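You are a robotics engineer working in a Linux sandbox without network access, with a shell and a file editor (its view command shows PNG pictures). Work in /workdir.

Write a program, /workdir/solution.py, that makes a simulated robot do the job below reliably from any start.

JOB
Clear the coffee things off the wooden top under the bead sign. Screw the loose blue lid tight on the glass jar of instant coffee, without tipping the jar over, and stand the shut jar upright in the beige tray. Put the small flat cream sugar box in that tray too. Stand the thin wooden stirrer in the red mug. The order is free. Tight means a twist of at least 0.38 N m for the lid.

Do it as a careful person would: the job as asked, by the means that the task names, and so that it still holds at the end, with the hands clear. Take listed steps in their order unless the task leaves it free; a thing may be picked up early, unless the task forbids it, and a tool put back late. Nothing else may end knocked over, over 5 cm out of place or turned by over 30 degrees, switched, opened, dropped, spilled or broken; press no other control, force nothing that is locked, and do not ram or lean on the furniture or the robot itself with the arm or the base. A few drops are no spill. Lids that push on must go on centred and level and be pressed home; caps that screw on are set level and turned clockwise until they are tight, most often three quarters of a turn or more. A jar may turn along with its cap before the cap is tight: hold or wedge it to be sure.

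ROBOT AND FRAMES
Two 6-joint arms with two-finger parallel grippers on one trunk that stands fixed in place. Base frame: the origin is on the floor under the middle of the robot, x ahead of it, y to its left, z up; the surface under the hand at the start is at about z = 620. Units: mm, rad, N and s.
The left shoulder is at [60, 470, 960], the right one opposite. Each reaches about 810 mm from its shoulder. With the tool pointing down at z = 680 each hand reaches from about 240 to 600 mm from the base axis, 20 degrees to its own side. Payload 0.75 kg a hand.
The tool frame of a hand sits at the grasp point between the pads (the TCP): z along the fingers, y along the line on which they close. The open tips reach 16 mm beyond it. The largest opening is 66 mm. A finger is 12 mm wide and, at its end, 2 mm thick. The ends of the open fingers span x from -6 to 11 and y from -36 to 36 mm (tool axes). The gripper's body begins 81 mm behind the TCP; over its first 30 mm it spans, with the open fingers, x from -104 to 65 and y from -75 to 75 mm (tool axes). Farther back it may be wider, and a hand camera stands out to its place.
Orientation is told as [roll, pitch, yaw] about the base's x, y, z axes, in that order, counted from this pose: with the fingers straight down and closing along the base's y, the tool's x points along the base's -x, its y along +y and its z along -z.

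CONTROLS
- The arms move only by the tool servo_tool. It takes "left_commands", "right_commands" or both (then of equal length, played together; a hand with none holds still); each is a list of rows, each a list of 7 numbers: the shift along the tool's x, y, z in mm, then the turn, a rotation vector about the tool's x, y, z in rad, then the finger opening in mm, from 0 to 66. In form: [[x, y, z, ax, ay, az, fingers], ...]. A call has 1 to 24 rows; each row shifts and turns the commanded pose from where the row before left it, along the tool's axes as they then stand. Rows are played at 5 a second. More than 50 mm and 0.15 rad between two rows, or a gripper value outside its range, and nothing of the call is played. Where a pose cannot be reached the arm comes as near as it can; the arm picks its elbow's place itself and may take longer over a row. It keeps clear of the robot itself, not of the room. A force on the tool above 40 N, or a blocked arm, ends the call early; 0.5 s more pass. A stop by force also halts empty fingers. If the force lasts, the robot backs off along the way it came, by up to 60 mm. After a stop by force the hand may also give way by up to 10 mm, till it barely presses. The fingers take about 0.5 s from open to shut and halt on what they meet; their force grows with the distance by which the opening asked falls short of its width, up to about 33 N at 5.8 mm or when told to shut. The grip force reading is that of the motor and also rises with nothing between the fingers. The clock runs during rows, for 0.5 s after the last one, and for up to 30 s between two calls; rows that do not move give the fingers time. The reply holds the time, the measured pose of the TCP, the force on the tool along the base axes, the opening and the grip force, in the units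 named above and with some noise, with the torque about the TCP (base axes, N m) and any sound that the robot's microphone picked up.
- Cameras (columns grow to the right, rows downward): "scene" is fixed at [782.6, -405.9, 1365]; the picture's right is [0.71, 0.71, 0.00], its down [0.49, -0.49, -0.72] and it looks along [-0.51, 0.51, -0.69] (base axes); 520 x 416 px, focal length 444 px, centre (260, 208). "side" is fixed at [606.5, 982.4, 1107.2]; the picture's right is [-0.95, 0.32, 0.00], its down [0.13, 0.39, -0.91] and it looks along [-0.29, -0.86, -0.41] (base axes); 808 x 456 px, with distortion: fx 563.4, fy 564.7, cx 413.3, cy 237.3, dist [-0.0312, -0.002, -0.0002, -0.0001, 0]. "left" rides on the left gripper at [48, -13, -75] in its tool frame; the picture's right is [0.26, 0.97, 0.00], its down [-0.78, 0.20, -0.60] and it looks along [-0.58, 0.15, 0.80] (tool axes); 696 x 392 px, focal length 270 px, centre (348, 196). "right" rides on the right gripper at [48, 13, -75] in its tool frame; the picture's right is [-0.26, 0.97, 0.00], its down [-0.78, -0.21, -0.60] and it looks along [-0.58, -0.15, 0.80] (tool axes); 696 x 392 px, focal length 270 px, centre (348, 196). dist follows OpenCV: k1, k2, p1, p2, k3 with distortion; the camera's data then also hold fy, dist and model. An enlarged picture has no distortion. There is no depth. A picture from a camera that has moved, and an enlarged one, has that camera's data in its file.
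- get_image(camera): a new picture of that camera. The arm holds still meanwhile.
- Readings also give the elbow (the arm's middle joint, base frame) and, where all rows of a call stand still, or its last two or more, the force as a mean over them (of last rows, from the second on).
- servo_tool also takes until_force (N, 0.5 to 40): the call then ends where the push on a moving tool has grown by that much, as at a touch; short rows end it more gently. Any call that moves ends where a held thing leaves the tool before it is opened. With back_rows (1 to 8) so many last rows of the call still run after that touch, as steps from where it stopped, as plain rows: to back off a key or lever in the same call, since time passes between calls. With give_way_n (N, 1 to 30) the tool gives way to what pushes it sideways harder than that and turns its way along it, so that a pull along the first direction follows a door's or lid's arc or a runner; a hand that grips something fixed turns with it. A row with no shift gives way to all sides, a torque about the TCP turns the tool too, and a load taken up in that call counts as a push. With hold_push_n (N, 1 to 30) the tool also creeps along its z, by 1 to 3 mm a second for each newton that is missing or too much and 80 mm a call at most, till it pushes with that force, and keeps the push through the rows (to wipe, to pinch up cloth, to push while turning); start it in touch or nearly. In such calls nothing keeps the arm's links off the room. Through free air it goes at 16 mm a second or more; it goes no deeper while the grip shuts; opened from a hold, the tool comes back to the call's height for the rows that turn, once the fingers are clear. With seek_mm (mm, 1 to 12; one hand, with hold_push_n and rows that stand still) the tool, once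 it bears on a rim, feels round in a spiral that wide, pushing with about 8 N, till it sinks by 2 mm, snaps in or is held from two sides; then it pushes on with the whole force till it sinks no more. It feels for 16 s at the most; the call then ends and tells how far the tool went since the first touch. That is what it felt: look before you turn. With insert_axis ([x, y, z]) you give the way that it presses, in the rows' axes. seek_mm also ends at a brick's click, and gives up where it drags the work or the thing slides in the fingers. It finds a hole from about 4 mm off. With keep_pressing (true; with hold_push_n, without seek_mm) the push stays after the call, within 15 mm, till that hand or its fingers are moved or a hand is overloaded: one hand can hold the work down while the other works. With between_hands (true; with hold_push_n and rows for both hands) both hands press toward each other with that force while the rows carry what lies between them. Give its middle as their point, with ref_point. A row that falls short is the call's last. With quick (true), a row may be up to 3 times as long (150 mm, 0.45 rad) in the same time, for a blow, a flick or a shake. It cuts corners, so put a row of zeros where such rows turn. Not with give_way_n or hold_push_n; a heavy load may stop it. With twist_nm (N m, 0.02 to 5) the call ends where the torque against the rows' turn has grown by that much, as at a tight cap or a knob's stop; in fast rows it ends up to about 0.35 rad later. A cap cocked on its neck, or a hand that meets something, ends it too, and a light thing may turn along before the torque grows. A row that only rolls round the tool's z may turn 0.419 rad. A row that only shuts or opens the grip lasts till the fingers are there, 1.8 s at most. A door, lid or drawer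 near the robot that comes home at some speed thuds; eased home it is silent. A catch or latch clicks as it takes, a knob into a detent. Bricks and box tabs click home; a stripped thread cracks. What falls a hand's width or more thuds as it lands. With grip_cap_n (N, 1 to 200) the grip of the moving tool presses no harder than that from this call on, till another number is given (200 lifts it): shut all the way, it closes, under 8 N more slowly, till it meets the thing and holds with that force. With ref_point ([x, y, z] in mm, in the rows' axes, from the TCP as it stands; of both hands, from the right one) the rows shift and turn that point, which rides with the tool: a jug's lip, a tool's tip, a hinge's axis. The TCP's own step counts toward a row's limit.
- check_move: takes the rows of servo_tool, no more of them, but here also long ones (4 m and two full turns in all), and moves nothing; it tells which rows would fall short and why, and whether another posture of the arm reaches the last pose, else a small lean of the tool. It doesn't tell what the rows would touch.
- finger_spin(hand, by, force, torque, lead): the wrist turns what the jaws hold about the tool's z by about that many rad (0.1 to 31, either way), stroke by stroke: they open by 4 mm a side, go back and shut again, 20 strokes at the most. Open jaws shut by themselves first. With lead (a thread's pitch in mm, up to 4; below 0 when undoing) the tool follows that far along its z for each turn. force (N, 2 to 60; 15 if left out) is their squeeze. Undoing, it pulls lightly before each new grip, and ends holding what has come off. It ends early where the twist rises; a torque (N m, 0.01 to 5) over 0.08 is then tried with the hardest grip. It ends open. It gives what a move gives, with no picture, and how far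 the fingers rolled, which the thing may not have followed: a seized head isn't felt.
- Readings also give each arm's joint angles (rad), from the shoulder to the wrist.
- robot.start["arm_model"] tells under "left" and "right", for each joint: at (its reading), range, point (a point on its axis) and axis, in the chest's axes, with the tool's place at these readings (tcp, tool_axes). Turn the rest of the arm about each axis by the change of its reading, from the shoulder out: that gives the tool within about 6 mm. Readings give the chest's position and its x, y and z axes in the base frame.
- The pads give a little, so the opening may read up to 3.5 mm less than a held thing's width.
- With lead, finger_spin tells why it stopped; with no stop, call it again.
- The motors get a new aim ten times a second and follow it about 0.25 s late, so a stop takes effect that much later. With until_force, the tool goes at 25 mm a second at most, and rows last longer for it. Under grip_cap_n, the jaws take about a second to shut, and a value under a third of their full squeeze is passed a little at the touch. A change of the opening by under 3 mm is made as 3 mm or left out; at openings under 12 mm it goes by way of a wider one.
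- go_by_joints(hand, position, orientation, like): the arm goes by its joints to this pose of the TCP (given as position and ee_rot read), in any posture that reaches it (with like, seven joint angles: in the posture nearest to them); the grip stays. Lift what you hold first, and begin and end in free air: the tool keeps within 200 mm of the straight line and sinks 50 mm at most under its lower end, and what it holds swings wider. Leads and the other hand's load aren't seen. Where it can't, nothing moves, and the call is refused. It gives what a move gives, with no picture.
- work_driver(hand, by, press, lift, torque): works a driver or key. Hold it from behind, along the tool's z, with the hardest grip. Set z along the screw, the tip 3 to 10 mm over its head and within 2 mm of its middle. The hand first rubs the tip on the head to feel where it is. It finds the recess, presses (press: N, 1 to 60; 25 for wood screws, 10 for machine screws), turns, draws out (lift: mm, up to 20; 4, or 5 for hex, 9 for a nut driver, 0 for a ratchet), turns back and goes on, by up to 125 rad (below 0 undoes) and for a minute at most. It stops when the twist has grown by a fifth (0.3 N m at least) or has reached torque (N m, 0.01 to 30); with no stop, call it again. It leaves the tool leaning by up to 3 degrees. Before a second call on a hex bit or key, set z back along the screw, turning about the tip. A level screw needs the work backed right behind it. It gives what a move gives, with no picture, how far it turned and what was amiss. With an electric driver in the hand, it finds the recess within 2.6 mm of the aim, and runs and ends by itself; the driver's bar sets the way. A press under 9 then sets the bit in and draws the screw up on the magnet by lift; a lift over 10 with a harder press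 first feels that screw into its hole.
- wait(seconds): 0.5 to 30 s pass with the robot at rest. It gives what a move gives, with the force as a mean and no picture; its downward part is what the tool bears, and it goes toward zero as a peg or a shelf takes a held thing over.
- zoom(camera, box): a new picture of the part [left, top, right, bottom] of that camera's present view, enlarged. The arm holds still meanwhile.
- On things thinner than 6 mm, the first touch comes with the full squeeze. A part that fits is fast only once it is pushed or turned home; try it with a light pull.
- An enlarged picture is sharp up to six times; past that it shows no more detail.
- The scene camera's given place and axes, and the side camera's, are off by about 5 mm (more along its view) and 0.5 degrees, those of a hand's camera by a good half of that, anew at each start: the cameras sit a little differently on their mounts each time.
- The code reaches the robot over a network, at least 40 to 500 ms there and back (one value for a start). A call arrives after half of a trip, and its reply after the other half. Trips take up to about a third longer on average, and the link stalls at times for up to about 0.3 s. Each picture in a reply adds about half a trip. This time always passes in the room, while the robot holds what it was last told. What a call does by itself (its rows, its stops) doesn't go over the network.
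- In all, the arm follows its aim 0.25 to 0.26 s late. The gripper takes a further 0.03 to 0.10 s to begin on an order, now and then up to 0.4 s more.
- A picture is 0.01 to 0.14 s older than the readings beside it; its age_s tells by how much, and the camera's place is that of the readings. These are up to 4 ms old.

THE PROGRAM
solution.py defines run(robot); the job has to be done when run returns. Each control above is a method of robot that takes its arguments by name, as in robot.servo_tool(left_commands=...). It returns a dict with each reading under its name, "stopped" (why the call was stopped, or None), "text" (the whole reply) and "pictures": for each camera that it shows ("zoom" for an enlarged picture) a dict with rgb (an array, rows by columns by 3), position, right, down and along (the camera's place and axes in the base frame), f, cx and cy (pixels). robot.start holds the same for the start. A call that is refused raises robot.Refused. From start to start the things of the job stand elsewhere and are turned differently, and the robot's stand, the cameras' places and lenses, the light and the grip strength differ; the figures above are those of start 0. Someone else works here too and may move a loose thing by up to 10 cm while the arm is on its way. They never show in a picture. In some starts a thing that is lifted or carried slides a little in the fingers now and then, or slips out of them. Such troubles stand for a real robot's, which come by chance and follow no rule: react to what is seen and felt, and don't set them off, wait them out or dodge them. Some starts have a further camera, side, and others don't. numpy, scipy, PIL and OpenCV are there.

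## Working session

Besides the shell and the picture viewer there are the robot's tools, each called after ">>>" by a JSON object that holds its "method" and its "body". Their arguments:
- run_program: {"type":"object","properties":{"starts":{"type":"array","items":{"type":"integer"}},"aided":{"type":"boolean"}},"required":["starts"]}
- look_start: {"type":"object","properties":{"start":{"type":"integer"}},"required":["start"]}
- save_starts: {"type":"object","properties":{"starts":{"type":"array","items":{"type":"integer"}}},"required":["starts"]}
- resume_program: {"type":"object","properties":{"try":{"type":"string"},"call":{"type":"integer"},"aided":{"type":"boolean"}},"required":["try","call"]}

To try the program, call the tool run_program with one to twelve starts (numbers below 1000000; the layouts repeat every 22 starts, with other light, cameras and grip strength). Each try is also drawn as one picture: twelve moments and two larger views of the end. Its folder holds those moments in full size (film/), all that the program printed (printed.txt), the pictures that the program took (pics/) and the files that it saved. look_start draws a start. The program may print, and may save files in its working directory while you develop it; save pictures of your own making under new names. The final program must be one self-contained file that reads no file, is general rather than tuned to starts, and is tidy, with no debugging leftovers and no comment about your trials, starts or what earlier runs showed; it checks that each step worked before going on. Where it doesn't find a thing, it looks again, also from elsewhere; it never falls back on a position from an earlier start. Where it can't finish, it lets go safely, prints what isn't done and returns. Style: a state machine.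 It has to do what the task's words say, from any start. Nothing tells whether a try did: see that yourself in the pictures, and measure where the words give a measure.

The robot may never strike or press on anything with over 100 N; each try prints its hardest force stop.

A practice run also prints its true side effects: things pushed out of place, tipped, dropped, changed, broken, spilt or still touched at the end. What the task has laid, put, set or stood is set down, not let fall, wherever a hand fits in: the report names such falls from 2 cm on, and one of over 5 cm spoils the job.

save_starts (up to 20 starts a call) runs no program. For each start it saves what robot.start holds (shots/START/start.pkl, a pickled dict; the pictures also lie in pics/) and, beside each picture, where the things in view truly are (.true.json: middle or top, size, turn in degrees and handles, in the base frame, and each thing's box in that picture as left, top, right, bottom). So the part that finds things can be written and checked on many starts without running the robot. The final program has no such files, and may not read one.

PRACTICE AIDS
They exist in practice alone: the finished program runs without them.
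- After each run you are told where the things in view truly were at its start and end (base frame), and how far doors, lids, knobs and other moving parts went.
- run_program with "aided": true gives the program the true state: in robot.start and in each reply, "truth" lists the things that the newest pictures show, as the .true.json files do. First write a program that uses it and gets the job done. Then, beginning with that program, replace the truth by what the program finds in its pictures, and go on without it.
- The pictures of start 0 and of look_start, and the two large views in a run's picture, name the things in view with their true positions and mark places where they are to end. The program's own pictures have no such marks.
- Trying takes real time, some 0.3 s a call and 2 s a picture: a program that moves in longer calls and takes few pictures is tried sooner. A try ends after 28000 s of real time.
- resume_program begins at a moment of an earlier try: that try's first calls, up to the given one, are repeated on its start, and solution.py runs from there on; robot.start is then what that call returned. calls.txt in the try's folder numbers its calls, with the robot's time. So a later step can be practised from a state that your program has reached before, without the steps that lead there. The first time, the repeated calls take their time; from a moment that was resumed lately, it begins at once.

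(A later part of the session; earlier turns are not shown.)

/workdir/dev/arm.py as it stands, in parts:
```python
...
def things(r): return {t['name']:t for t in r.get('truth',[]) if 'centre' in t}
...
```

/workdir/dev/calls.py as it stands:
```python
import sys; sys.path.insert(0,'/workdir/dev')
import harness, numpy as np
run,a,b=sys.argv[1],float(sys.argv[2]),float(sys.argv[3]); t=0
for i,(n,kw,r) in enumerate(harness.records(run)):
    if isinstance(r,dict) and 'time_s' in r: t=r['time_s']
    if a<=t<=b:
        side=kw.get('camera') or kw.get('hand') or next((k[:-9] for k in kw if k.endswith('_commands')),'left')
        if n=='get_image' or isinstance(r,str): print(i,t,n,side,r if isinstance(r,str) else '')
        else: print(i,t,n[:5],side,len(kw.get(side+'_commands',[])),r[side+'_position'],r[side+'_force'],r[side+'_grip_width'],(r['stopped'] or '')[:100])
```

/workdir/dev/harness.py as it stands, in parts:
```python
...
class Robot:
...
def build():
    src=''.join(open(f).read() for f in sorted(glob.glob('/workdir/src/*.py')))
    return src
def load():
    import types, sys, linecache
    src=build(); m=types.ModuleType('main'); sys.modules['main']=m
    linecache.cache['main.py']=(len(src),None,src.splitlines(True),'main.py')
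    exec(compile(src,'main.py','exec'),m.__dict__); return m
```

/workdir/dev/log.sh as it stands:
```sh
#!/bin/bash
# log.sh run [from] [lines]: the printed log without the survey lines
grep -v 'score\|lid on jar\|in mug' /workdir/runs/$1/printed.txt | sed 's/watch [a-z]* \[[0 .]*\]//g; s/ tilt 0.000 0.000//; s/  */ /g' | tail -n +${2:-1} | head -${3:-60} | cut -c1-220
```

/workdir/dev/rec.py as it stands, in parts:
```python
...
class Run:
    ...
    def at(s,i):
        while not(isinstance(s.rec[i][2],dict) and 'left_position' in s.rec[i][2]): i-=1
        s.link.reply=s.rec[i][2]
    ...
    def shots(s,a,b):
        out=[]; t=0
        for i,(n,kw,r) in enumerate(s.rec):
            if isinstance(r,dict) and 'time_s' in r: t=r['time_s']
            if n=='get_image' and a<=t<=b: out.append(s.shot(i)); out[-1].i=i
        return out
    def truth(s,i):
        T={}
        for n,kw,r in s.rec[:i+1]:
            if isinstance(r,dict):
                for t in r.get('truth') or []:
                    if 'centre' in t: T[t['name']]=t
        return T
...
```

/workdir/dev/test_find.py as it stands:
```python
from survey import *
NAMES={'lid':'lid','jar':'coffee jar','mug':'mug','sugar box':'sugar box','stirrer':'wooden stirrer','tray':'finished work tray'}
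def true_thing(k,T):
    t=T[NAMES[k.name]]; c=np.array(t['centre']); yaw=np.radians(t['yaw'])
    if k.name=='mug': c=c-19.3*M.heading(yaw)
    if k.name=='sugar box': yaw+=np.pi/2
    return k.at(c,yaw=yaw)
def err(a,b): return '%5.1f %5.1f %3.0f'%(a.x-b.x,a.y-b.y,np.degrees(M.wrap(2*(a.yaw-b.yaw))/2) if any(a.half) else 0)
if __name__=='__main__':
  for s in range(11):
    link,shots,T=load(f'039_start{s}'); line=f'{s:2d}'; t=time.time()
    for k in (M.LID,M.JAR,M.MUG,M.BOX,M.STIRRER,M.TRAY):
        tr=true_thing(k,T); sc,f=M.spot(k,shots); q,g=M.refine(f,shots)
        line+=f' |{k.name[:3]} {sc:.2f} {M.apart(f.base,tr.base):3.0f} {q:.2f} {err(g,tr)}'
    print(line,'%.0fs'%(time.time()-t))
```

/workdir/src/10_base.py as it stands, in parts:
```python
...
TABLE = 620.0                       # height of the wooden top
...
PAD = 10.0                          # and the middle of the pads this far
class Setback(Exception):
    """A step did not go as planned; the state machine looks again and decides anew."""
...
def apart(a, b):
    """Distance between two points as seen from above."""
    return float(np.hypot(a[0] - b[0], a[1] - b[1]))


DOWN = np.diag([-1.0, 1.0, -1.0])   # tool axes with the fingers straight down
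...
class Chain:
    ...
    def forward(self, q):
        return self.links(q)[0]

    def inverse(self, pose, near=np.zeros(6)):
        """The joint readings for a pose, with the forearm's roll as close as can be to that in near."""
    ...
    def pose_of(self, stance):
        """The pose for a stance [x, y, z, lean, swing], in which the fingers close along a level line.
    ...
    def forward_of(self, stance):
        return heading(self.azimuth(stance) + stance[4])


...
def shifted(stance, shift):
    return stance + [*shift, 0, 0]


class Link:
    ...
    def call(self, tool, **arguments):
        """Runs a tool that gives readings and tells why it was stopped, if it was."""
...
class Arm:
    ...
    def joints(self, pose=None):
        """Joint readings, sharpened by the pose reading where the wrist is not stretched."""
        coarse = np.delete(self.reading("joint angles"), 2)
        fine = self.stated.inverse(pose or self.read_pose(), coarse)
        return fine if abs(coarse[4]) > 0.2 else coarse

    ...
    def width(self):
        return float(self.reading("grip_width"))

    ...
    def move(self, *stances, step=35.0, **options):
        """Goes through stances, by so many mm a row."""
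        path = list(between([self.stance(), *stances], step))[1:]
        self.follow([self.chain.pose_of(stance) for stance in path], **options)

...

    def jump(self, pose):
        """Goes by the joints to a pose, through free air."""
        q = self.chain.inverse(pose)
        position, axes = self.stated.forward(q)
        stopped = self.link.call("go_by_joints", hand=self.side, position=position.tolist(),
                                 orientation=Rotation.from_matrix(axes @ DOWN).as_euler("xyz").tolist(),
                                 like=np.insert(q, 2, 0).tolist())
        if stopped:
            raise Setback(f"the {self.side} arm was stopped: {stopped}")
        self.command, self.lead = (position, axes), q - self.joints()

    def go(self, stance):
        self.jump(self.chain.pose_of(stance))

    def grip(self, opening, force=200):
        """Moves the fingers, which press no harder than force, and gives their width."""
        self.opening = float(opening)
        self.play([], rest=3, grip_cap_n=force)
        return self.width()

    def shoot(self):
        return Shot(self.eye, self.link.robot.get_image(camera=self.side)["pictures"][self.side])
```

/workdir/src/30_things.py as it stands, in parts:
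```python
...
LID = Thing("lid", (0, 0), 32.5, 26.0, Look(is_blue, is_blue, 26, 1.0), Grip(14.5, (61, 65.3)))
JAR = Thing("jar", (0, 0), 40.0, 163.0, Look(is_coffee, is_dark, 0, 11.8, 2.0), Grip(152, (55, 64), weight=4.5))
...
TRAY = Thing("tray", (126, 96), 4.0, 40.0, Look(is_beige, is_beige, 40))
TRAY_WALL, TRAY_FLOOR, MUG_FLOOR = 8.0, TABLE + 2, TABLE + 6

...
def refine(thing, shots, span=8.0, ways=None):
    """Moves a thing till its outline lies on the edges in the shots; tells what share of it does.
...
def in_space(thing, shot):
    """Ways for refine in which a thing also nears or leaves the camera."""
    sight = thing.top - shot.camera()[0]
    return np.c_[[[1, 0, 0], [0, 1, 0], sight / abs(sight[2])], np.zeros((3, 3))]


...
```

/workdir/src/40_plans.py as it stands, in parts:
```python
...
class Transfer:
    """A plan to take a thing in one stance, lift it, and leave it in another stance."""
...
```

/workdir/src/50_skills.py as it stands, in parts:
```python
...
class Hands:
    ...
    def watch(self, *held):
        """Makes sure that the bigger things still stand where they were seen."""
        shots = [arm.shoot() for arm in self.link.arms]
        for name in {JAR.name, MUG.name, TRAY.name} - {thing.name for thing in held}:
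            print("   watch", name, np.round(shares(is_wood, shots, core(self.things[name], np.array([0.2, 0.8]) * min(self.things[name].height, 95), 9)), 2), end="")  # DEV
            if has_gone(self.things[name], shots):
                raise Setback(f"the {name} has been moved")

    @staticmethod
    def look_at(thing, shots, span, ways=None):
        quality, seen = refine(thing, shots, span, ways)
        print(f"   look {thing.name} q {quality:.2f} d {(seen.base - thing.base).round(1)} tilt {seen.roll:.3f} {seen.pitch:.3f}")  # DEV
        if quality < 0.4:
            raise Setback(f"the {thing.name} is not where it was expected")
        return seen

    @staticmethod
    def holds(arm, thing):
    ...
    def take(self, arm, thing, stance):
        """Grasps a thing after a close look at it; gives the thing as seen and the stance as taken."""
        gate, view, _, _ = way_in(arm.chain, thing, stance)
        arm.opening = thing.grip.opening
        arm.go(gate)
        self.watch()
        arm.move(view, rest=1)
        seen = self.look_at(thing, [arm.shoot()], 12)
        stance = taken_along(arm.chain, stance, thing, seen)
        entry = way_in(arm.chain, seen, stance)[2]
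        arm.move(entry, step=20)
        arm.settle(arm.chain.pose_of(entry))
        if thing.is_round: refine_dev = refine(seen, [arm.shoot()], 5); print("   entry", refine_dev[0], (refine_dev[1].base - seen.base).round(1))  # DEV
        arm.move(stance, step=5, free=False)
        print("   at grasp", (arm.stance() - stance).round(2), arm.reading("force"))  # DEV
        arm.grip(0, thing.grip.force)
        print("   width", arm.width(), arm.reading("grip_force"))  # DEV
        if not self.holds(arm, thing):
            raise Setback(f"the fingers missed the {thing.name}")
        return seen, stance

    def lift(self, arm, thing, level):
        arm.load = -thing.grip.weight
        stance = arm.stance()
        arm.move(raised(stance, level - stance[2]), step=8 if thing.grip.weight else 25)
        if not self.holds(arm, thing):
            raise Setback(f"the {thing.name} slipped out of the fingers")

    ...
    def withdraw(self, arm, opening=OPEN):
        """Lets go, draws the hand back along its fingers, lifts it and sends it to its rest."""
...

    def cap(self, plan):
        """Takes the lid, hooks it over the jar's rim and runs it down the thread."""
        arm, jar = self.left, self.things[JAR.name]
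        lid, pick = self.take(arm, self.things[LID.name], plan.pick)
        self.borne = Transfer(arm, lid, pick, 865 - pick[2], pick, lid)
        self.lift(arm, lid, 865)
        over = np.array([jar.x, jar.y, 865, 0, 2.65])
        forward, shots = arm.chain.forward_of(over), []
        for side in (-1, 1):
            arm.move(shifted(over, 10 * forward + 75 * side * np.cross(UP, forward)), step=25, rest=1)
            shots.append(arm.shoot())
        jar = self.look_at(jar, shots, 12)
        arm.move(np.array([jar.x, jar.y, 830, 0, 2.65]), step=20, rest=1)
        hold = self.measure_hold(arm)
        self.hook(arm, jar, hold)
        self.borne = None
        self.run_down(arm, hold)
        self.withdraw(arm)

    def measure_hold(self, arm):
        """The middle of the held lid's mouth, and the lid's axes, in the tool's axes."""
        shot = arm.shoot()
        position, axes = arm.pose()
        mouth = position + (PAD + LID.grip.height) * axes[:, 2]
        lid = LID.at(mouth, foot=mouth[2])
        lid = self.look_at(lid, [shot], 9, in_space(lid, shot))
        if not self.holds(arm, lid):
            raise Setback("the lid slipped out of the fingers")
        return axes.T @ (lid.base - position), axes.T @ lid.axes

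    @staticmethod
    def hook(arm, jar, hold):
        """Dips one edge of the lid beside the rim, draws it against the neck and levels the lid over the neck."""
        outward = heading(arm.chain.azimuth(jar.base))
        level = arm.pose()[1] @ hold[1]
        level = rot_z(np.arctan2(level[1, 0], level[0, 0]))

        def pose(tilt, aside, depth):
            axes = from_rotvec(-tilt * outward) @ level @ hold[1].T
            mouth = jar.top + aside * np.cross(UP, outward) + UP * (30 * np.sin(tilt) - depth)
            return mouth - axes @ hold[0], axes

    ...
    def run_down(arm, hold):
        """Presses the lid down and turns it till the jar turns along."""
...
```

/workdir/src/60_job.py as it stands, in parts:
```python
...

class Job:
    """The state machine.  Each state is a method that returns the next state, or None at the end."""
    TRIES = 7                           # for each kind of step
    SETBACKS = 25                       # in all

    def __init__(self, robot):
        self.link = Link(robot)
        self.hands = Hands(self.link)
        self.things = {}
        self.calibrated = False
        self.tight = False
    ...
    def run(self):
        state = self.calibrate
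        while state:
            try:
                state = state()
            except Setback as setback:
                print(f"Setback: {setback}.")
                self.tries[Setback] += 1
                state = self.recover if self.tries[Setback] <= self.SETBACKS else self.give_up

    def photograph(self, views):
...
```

View /workdir/dev/t.png

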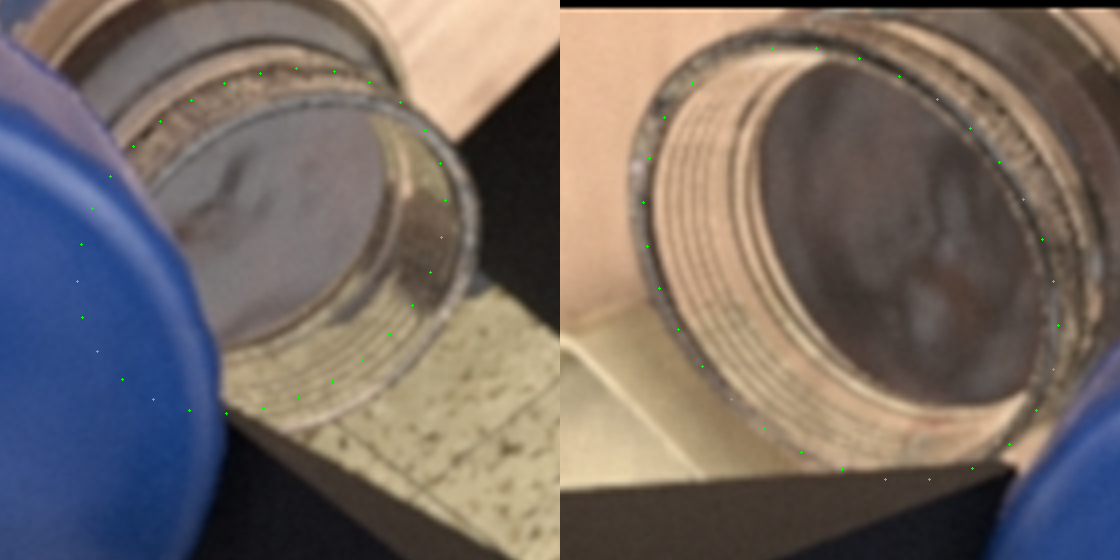

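```bash
cd /workdir/dev; cat > t1.py <<'EOF'
from rec import *
R=Run('041_start2'); arm=R.link.left; ims=[]
for sh in R.shots(220,720):
    R.at(sh.i)
    if sh.eye is not arm.eye or not 60<arm.width()<65.3: continue
    p,ax=arm.chain.forward(sh.joints); m=p+24.5*ax[:,2]; lid=M.LID.at(m,foot=m[2])
    q,g=M.refine(lid,[sh],9,M.in_space(lid,sh)); line='%d q %.2f %s'%(sh.i,q,ax.T@(g.base-p))
    ways=np.array([[*ax[:,0],0,0,0],[*ax[:,2],0,0,0],[*(-13*np.cross(ax[:,1],M.UP)/30),*ax[:,1]/30]])
    q,h=M.refine(g,[sh],6,ways); line+=' | q %.2f %s tilt %.3f'%(q,ax.T@(h.base-p),np.array([h.roll,h.pitch,0])@ax[:,1])
    t=R.truth(sh.i)['lid']; print(line,'true',ax.T@(np.array(t['centre'])+[4,-2.5,-13]-p),t.get('tilt'))
print(t)
EOF
python3 t1.py
```

```text
166 q 0.99 [ 0.05  0.04 25.  ] | q 0.99 [ 0.33  0.04 24.67] tilt 0.022 true [ 1.81  1.37 25.  ] 0
168 q 0.98 [ 0.15 -0.25 24.83] | q 0.98 [ 0.19 -0.25 24.83] tilt 0.004 true [ 1.08  1.24 24.15] 0
213 q 0.99 [-0.68  0.01 23.83] | q 0.99 [-0.63  0.01 23.83] tilt 0.004 true [ 0.42  1.76 23.83] 0
215 q 0.94 [-0.47 -0.05 23.67] | q 0.95 [-0.53 -0.05 23.78] tilt 0.004 true [ 0.6   0.34 22.94] 0
257 q 0.98 [-0.43  0.19 24.5 ] | q 0.97 [-0.25  0.19 24.28] tilt 0.022 true [ 0.93  1.38 23.61] 0
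259 q 0.96 [-0.22 -0.06 24.33] | q 0.98 [-0.19 -0.06 24.22] tilt 0.011 true [ 0.7   0.48 23.97] 0
306 q 1.00 [-0.21  0.14 24.17] | q 0.97 [ 0.08  0.14 23.83] tilt 0.022 true [ 1.75  1.59 24.16] 0
308 q 0.95 [-0.12 -0.08 24.17] | q 0.98 [ 0.17 -0.08 23.83] tilt 0.022 true [ 1.16  0.85 23.9 ] 0
350 q 1.00 [-1.48  0.15 24.5 ] | q 1.00 [-1.52  0.15 24.61] tilt -0.011 true [ 0.49  1.37 23.23] 0
352 q 0.99 [-1.23  0.01 24.33] | q 0.99 [-1.19  0.01 24.22] tilt 0.004 true [ 0.15  0.88 23.27] 0
{'name': 'lid', 'centre': [300.0, 104.0, 864.0], 'size': [66.0, 65.0, 26.0], 'yaw': -55.0, 'tilt': 0, 'foot_top_z': [850.0, 877.0]}
```

```bash
cd /workdir; python3 - <<'EOF'
s=open('src/10_base.py').read()
a=s.index('    def jump(self, pose):'); b=s.index('    def grip(self, opening')
s=s[:a]+'''    def jump(self, pose):
        """Goes by the joints to a pose, through free air.  Where the tool would dip on the way, it takes a detour."""
        start, end = self.joints(), self.chain.inverse(pose)
        middle = (start + end) / 2
        halfway = self.chain.forward(middle)[0]
        dip = min(self.pose()[0][2], pose[0][2]) - halfway[2]
        middle[1] -= dip / apart(halfway, self.chain.shoulder)
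        for q in (middle, end) if dip > 20 else (end,):
            position, axes = self.stated.forward(q)
            stopped = self.link.call("go_by_joints", hand=self.side, position=position.tolist(),
                                     orientation=Rotation.from_matrix(axes @ DOWN).as_euler("xyz").tolist(),
                                     like=np.insert(q, 2, 0).tolist())
            if stopped:
                raise Setback(f"the {self.side} arm was stopped: {stopped}")
            self.command, self.lead = (position, axes), q - self.joints()

    def go(self, stance):
        self.jump(self.chain.pose_of(stance))

'''+s[b:]
open('src/10_base.py','w').write(s)
s=open('src/30_things.py').read()
s=s.replace("8.0, TABLE + 2, TABLE + 6","8.0, TABLE + 4, TABLE + 6")
open('src/30_things.py','w').write(s)
s=open('src/50_skills.py').read()
s=''.join(l for l in s.splitlines(True) if 'refine_dev' not in l)
a=s.index('    def cap(self, plan):'); b=s.index('    @staticmethod\n    def hook(')
s=s[:a]+'''    def cap(self, plan):
        """Takes the lid, hooks it over the jar's rim and runs it down the thread."""
        arm, jar, lid = self.left, self.things[JAR.name], self.things[LID.name]
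        jar = self.measure_jar(arm, jar) if lid.foot <= TRAY_FLOOR else jar
        lid, pick = self.take(arm, lid, plan.pick)
        self.borne = Transfer(arm, lid, pick, 830 - pick[2], pick, lid)
        self.lift(arm, lid, 830)
        arm.move(np.array([jar.x, jar.y, 830, 0, 2.65]), step=25, rest=1)
        self.watch()
        hold = self.measure_hold(arm)
        self.hook(arm, jar, hold)
        self.borne = None
        self.run_down(arm, hold)
        self.withdraw(arm)

    def measure_jar(self, arm, jar):
        """The jar as close looks at its rim from two sides show it."""
        sightings = []
        for swing in (-1.2, 1.6):
            view = np.array([jar.x, jar.y, HIGH, 0, swing])
            view = shifted(view, -22 * arm.chain.forward_of(view))
            arm.go(view)
            sightings.append(self.look_at(jar, [arm.shoot()], 12).base)
        if apart(*sightings) > 5:
            raise Setback("the looks at the jar do not agree")
        return jar.at(np.mean(sightings, axis=0))

    def measure_hold(self, arm):
        """The middle of the held lid's mouth, and the lid's axes, in the tool's axes."""
        shot = arm.shoot()
        position, axes = arm.pose()
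        mouth = position + (PAD + LID.grip.height) * axes[:, 2]
        between_pads = np.array([[*axes[:, 0], 0, 0, 0], [*axes[:, 2], 0, 0, 0], [0, 0, 0, *axes[:, 1] / 30]])
        lid = refine(LID.at(mouth, foot=mouth[2]), [shot], 12, between_pads)[1]
        lid = self.look_at(lid, [shot], 3, in_space(lid, shot))
        print("   hold", (axes.T @ (lid.base - position)).round(1))  # DEV
        if np.linalg.norm(lid.base - mouth) > 7 or np.hypot(lid.roll, lid.pitch) > 0.15:
            raise Setback("the lid has slid in the fingers")
        return axes.T @ (lid.base - position), axes.T @ lid.axes

'''+s[b:]
open('src/50_skills.py','w').write(s)
s=open('src/60_job.py').read()
s=s.replace("TRIES = 7 ","TRIES = 7 ").replace('''                self.tries[Setback] += 1
''','''                self.tries[Setback] += 1
                if self.tries[Setback] > MAX_DEV: return  # DEV
''')
s=s.replace("class Job:","MAX_DEV = 2  # DEV\nclass Job:")
open('src/60_job.py','w').write(s)
EOF
cat > solution.py <<'EOF'
import sys; sys.path.insert(0,'/workdir/dev')
import harness
def run(robot):
    harness.main(robot)
EOF
cat >> dev/harness.py <<'EOF'
def main(robot,src=None,upto=None):
    """Runs the program with its prints going to log.txt; only setbacks and the end are shown."""
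    import contextlib, traceback
    np.set_printoptions(suppress=True,linewidth=200); open('main.py','w').write(build())
    with open('log.txt','w',buffering=1) as f, contextlib.redirect_stdout(f):
        try: load().run(Robot(robot,src,upto))
        except Exception: traceback.print_exc(file=f)
    lines=open('log.txt').read().splitlines()
    for l in lines[:-1]:
        if 'Setback' in l: print(l[l.index('Setback'):][:110])
    print(lines[-1][:200])
EOF
sed -i 's/printed.txt/log.txt/' dev/log.sh
```

```text
(no output)
```

>>> {"method": "run_program", "body": {"starts": [2], "aided": true}}

```text
start 2: the program ran to its end; ended at 297 s after 208 calls; force stops 0; side effects: none; picture: runs/042_start2/film.png
truly, at the start (base frame, mm): coffee jar middle [358.0, 73.0, 701.0], turned 113.0 degrees; wooden stirrer middle [415.0, -317.0, 622.0], turned 93.0 degrees; staff mug0 top [574.0, -128.0, 626.0], turned -92.0 degrees; finished work tray top [454.0, 354.0, 622.0], turned -40.0 degrees; sugar box middle [516.0, 97.0, 626.0], turned 170.0 degrees; lid middle [360.0, -90.0, 633.0], turned -90.0 degrees; mug middle [573.0, -147.0, 668.0], turned -92.0 degrees; finished work tray middle [454.0, 354.0, 640.0], turned -40.0 degrees; button middle [836.0, 311.0, 853.0], turned 131.0 degrees; round bead middle [837.0, 375.0, 860.0], turned -122.0 degrees; button middle [836.0, 277.0, 853.0], turned -105.0 degrees; round bead middle [837.0, 408.0, 860.0], turned 114.0 degrees; star charm middle [835.0, 215.0, 853.0], turned 148.0 degrees; round bead middle [836.0, 311.0, 787.0], turned 63.0 degrees; round bead middle [837.0, 278.0, 787.0], turned -173.0 degrees; star charm middle [837.0, 179.0, 853.0], turned -88.0 degrees
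truly, at the end (base frame, mm): coffee jar middle [373.0, 111.0, 701.0], turned 118.0 degrees; wooden stirrer middle [415.0, -317.0, 622.0], turned 93.0 degrees; staff mug0 top [574.0, -128.0, 626.0], turned -92.0 degrees; finished work tray top [450.0, 349.0, 622.0], turned -41.0 degrees; sugar box middle [495.0, 313.0, 630.0], turned -136.0 degrees; lid middle [300.0, 6.0, 633.0], turned -142.0 degrees; finished work tray middle [450.0, 349.0, 640.0], turned -41.0 degrees; mug middle [573.0, -147.0, 668.0], turned -92.0 degrees; top plan chest drawer middle [559.0, 30.0, 532.0], slid to 0.0 (shut 0.0, open 613.0)
truly, parts that move: second top second small parts cabinet drawer slides from 0 (shut) to 125 (open) mm: 0 at the start, 0 to 0 on the way, 0 at the end; second top third small parts cabinet drawer slides from 0 (shut) to 125 (open) mm: 0 at the start, 0 to 0 on the way, 0 at the end; top plan chest drawer slides from 0 (shut) to 613 (open) mm: 0 at the start, 0 to 0 on the way, 0 at the end; top left small parts cabinet drawer slides from 0 (shut) to 125 (open) mm: 0 at the start, 0 to 0 on the way, 0 at the end; capsule machine crank turns from 0 (shut) to 1110 (open) degrees: 0 at the start, 0 to 0 on the way, 0 at the end; second plan chest drawer slides from 0 (shut) to 613 (open) mm: -0 at the start, -0 to -0 on the way, -0 at the end; third plan chest drawer slides from 0 (shut) to 613 (open) mm: 0 at the start, 0 to 0 on the way, 0 at the end; third second small parts cabinet drawer slides from 0 (shut) to 125 (open) mm: 0 at the start, 0 to 0 on the way, 0 at the end
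Setback: the jar is not where it was expected.
Setback: the jar is not where it was expected.
Setback: the jar is not where it was expected.
```

```bash
cd /workdir; dev/log.sh 042_start2 15 70
```

```text
 set down [ 0.75 2.73 0.67 0. -0. ] [-12.1 -20.5 12.1]
STEP 224.9 lid_to_jar 24.0 Capping [304.61 5.61 634.5 0. 1.14]
 look jar q 0.38 d [-1.3 8.3 0. ]
Setback: the jar is not where it was expected.
STEP 259.7 lid_to_jar 24.0 Capping [304.96 5.79 634.5 0. 1.14]
 look jar q 0.33 d [-2.3 5.9 0. ]
Setback: the jar is not where it was expected.
STEP 294.6 lid_to_jar 24.0 Capping [304.61 5.79 634.5 0. 1.14]
 look jar q 0.33 d [-2.4 5.7 0. ]
Setback: the jar is not where it was expected.
```

```bash
cd /workdir; ls; wc -l src/*.py; cat src/10_base.py
```

```text
dev
pics
rec
runs
shots
solution.py
src
start0
  332 src/10_base.py
  172 src/20_camera.py
  280 src/30_things.py
  262 src/40_plans.py
  256 src/50_skills.py
  146 src/60_job.py
 1448 total
"""Clears the coffee things off the wooden top.

The robot first photographs the top with both hand cameras, calibrates its arms on these pictures and finds the
things.  A state machine then screws the lid on the jar (the left hand turns, the right one wedges the jar), stands
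the jar in the tray, lays the sugar box beside it and stands the stirrer in the mug.  Units: mm, rad, N.
"""
import contextlib
import itertools
from collections import Counter
from dataclasses import dataclass, replace

import cv2
import numpy as np
from scipy.spatial.transform import Rotation

TABLE = 620.0                       # height of the wooden top
UP = np.array([0.0, 0.0, 1.0])
OPEN = 66.0                         # widest finger opening
TIP = 16.0                          # the fingertips reach this far beyond the TCP
PAD = 10.0                          # and the middle of the pads this far


class Setback(Exception):
    """A step did not go as planned; the state machine looks again and decides anew."""


# ---------------------------------------------------------------------------------------------------- geometry

def rot_x(a):
    c, s = np.cos(a), np.sin(a)
    return np.array([[1, 0, 0], [0, c, -s], [0, s, c]])


def rot_y(a):
    c, s = np.cos(a), np.sin(a)
    return np.array([[c, 0, s], [0, 1, 0], [-s, 0, c]])


def rot_z(a):
    c, s = np.cos(a), np.sin(a)
    return np.array([[c, -s, 0], [s, c, 0], [0, 0, 1]])


def from_rotvec(vector):
    return Rotation.from_rotvec(vector).as_matrix()


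def to_rotvec(matrix):
    return Rotation.from_matrix(matrix).as_rotvec()


def wrap(angle):
    return (angle + np.pi) % (2 * np.pi) - np.pi


def unit(vectors):
    return vectors / np.linalg.norm(vectors, axis=-1, keepdims=True)


def heading(angle):
    return np.array([np.cos(angle), np.sin(angle), 0.0])


def at_height(point, z):
    return np.array([point[0], point[1], z], float)


def apart(a, b):
    """Distance between two points as seen from above."""
    return float(np.hypot(a[0] - b[0], a[1] - b[1]))


DOWN = np.diag([-1.0, 1.0, -1.0])   # tool axes with the fingers straight down


def tool_axes(roll, pitch, yaw):
    return rot_z(yaw) @ rot_y(pitch) @ rot_x(roll) @ DOWN


# -------------------------------------------------------------------------------------------------------- arms

class Chain:
    """Kinematics of one arm, from its joint readings q.  A pose is (position, axes) of the TCP.

    The error holds the six joints' offsets from their readings, the shoulder's shift and the tilt of its stand.
    """
    UPPER, CRANK, FORE, HAND = np.hypot(60, 300), np.arctan2(60, 300), 300.0, 199.7
    FLANGE = np.array([[0.0, 0, 1], [0, 1, 0], [-1, 0, 0]])
    LOWEST = np.array([-2.9, -1.7, 0.1, -2.85, -1.7, -2.9])       # joint ranges with room for friction
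    HIGHEST = np.array([2.9, 1.215, 3.0, 2.85, 2.05, 2.9])
    REACH = 563.0                                                 # of the wrist, from the shoulder

    def __init__(self, side, error=np.zeros(11)):
        self.sign = 1 if side == "right" else -1
        self.offset = error[:6]
        self.shoulder = np.array([60.0, -470.0 * self.sign, 960.0]) + error[6:9]
        self.stand = from_rotvec([*error[9:], 0])

    def links(self, q):
        """The pose at q, and a point on the axis and the axis of each joint."""
        q = q + self.offset
        waist = self.stand @ rot_z(self.sign * q[0])
        upper = waist @ rot_y(q[1])
        fore = upper @ rot_y(q[2] - np.pi / 2)
        bent = fore @ rot_x(self.sign * q[3])
        hand = bent @ rot_y(q[4]) @ rot_x(self.sign * q[5])
        elbow = self.shoulder + upper @ [60, 0, 300]
        wrist = elbow + fore[:, 0] * self.FORE
        points = np.array([self.shoulder, self.shoulder, elbow, wrist, wrist, wrist])
        axes = np.array([self.sign * waist[:, 2], upper[:, 1], fore[:, 1], self.sign * fore[:, 0], bent[:, 1],
                         self.sign * hand[:, 0]])
        return (wrist + hand[:, 0] * self.HAND, hand @ self.FLANGE), points, axes

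    def forward(self, q):
        return self.links(q)[0]

    def inverse(self, pose, near=np.zeros(6)):
        """The joint readings for a pose, with the forearm's roll as close as can be to that in near."""
        position, axes = self.stand.T @ (pose[0] - self.shoulder), self.stand.T @ pose[1]
        wrist = position - self.HAND * axes[:, 2]
        azimuth, out = np.arctan2(wrist[1], wrist[0]), np.hypot(wrist[0], wrist[1])
        cos = min(1.0, (wrist @ wrist - self.UPPER ** 2 - self.FORE ** 2) / (2 * self.UPPER * self.FORE))
        bend = np.arccos(cos)
        rise = np.arctan2(out, wrist[2]) - np.arctan2(self.FORE * np.sin(bend), self.UPPER + self.FORE * cos)
        m = (rot_z(azimuth) @ rot_y(rise + bend - np.pi / 2)).T @ axes @ self.FLANGE.T
        roll = self.sign * np.arctan2(m[1, 0], -m[2, 0])
        if abs(wrap(roll + np.pi) - near[3]) < abs(roll - near[3]):
            roll = wrap(roll + np.pi)
        m = rot_x(self.sign * roll).T @ m
        return np.array([self.sign * azimuth, rise - self.CRANK, bend + self.CRANK, roll,
                         np.arctan2(-m[2, 0], m[0, 0]), self.sign * np.arctan2(-m[1, 2], m[1, 1])]) - self.offset

    def allows(self, pose, q, spare):
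        """Whether the arm reaches a pose with so many mm to spare, its joints in range and its wrist bent."""
        stretch = np.linalg.norm(pose[0] - self.HAND * pose[1][:, 2] - self.shoulder) + spare
        in_range = np.minimum(q - self.LOWEST, self.HIGHEST - q).min() > spare / 500
        return stretch <= self.REACH and in_range and abs(q[4]) > 0.15

    def azimuth(self, point):
        return np.arctan2(point[1] - self.shoulder[1], point[0] - self.shoulder[0])

    def pose_of(self, stance):
        """The pose for a stance [x, y, z, lean, swing], in which the fingers close along a level line.

        x, y and z give the middle of the pads; lean tips the fingers forward from straight down, and swing turns
        that forward direction away from the line that leads out from the shoulder.
        """
        axes = rot_z(self.azimuth(stance) + stance[4]) @ rot_y(-stance[3]) @ DOWN
        return stance[:3] - PAD * axes[:, 2], axes

    def forward_of(self, stance):
        return heading(self.azimuth(stance) + stance[4])


def between(stances, step):
    """Stances along the straight legs through the given ones, so many mm apart."""
    yield stances[0]
    for start, end in itertools.pairwise(stances):
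        count = int(max(np.linalg.norm((end - start)[:3]) / step, np.linalg.norm((end - start)[3:]) / 0.13)) + 1
        yield from np.linspace(start, end, count + 1)[1:]


def raised(stance, height):
    return stance + [0, 0, height, 0, 0]


def shifted(stance, shift):
    return stance + [*shift, 0, 0]


class Link:
    """The robot with its newest readings and both arms."""

    def __init__(self, robot):
        self.robot, self.reply = robot, robot.start
        self.left, self.right = Arm(self, "left"), Arm(self, "right")
        self.arms = (self.left, self.right)

    def call(self, tool, **arguments):
        """Runs a tool that gives readings and tells why it was stopped, if it was."""
        try:
            self.reply = getattr(self.robot, tool)(**arguments)
        except self.robot.Refused as refusal:
            raise Setback(f"{tool} was refused: {refusal}") from refusal
        if self.reply["stopped"]:
            for arm in self.arms:
                arm.command, arm.lead, arm.load = arm.read_pose(), np.zeros(6), 0.0
        return self.reply["stopped"]


class Arm:
    """One arm, driven to true poses in spite of its faulty readings, soft joints and friction."""
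    STIFFNESS = np.array([43, 265, 227, 10.4, 37, 10.4])          # N m / rad

    def __init__(self, link, side):
        self.link, self.side = link, side
        self.stated = Chain(side)           # the arm as its servo and its readings take it to be
        self.chain = Chain(side)            # the arm as it is
        self.command = self.read_pose()     # the pose that the servo aims at, in its own terms
        self.lead = np.zeros(6)             # how far that aim runs ahead of the joints to overcome friction
        self.bias = np.zeros((2, 6))        # learnt part of the joints' lag, when rising and when falling
        self.load = 0.0                     # downward force to exert; below zero, a weight to bear
        self.opening = OPEN
        self.eye = Eye(self, link.robot.start["pictures"][side])

    def reading(self, name):
        return np.array(self.link.reply[f"{self.side}_{name}"], float)

    def read_pose(self):
        return self.reading("position"), tool_axes(*self.reading("ee_rot"))

    def joints(self, pose=None):
        """Joint readings, sharpened by the pose reading where the wrist is not stretched."""
        coarse = np.delete(self.reading("joint angles"), 2)
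        fine = self.stated.inverse(pose or self.read_pose(), coarse)
        return fine if abs(coarse[4]) > 0.2 else coarse

    def pose(self):
        return self.chain.forward(self.joints())

    def stance(self):
        position, axes = self.pose()
        pads, forward = position + PAD * axes[:, 2], np.cross(axes[:, 1], UP)
        swing = wrap(np.arctan2(forward[1], forward[0]) - self.chain.azimuth(pads))
        return np.array([*pads, np.arctan2(axes[:, 2] @ forward, -axes[2, 2]), swing])

    def width(self):
        return float(self.reading("grip_width"))

    def lag(self, q):
        """By how much the joints come to rest beyond their aim, after rising and after falling."""
        points = self.chain.links(q)[1]
        out = apart(points[3], points[0]) - 330
        return self.bias + [[-0.0025, 0.002 + 2e-5 * out, -0.003, -0.002, -0.004, -0.003],
                            [0.0025, 0.033 + 5e-5 * out, 0.011, 0.002, 0.005, 0.003]]

    def aim(self, q):
        """The pose to command so that the joints rest at q and the tool exerts its load."""
        (position, _), points, axes = self.chain.links(q)
        torques = np.cross(axes, position - points) @ UP * -self.load / 1000
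        return self.stated.forward(q + self.lead + torques / self.STIFFNESS)

    def play(self, aims, rest=0, **options):
        """Commands these poses one after the other, then rests for so many rows; tells why it was stopped."""
        rows = []
        for position, axes in aims:
            shift, turn = position - self.command[0], to_rotvec(self.command[1].T @ axes)
            count = int(max(np.linalg.norm(shift) / 49, np.linalg.norm(turn) / 0.148)) + 1
            for i in range(count):
                frame = self.command[1] @ from_rotvec(turn * i / count)
                rows.append([*(frame.T @ shift / count).tolist(), *(turn / count).tolist(), self.opening])
            self.command = position, axes
        rows += [[0, 0, 0, 0, 0, 0, self.opening]] * rest
        for first in range(0, len(rows), 24):
            stopped = self.link.call("servo_tool", **{f"{self.side}_commands": rows[first:first + 24]}, **options)
            if stopped:
                return stopped
        return None

    def follow(self, poses, rest=0, free=True):
        """Goes through true poses.  In free air it also learns from where the joints end."""
        passed, aims, trend = self.joints(), [], np.zeros(6)
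        for pose in poses:
            q = self.chain.inverse(pose, passed)
            moves = np.abs(q - passed) > 0.0007
            trend = np.where(moves, np.sign(q - passed), trend)
            rising, falling = self.lag(q)
            self.lead = np.where(moves, np.where(trend > 0, -rising, -falling), self.lead)
            passed = np.where(moves, q, passed)
            aims.append(self.aim(q))
        stopped = self.play(aims, rest)
        if stopped:
            raise Setback(f"the {self.side} arm was stopped: {stopped}")
        if free:
            miss = np.clip(self.joints() - q, -0.006, 0.006)
            self.bias = np.clip(self.bias + 0.5 * miss * [trend > 0, trend < 0], -0.008, 0.008)

    def line(self, pose, step=35.0, **options):
        """Goes straight to a pose, by so many mm a row."""
        position, axes = self.pose()
        shift, turn = pose[0] - position, to_rotvec(axes.T @ pose[1])
        count = int(max(np.linalg.norm(shift) / step, np.linalg.norm(turn) / 0.11)) + 1
        self.follow([(position + shift * t, axes @ from_rotvec(turn * t)) for t in np.arange(1, count + 1) / count],
                    **options)

    def move(self, *stances, step=35.0, **options):
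        """Goes through stances, by so many mm a row."""
        path = list(between([self.stance(), *stances], step))[1:]
        self.follow([self.chain.pose_of(stance) for stance in path], **options)

    def settle(self, pose, tolerance=1.0, tries=5):
        """Corrects the last millimetres till the TCP rests at the pose."""
        for _ in range(tries):
            if np.abs(self.pose()[0] - pose[0]).max() < tolerance:
                break
            self.follow([pose], rest=1)

    def press(self, poses, load, **options):
        """Goes through true poses while bearing on something with a load; tells why it was stopped."""
        q, aims = self.joints(), []
        for pose, self.load in zip(poses, np.broadcast_to(load, len(poses))):
            q = self.chain.inverse(pose, q)
            aims.append(self.aim(q))
        return self.play(aims, **options)

    def jump(self, pose):
        """Goes by the joints to a pose, through free air.  Where the tool would dip on the way, it takes a detour."""
        start, end = self.joints(), self.chain.inverse(pose)
        middle = (start + end) / 2
        halfway = self.chain.forward(middle)[0]
        dip = min(self.pose()[0][2], pose[0][2]) - halfway[2]
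        middle[1] -= dip / apart(halfway, self.chain.shoulder)
        for q in (middle, end) if dip > 20 else (end,):
            position, axes = self.stated.forward(q)
            stopped = self.link.call("go_by_joints", hand=self.side, position=position.tolist(),
                                     orientation=Rotation.from_matrix(axes @ DOWN).as_euler("xyz").tolist(),
                                     like=np.insert(q, 2, 0).tolist())
            if stopped:
                raise Setback(f"the {self.side} arm was stopped: {stopped}")
            self.command, self.lead = (position, axes), q - self.joints()

    def go(self, stance):
        self.jump(self.chain.pose_of(stance))

    def grip(self, opening, force=200):
        """Moves the fingers, which press no harder than force, and gives their width."""
        self.opening = float(opening)
        self.play([], rest=3, grip_cap_n=force)
        return self.width()

    def shoot(self):
        return Shot(self.eye, self.link.robot.get_image(camera=self.side)["pictures"][self.side])
```

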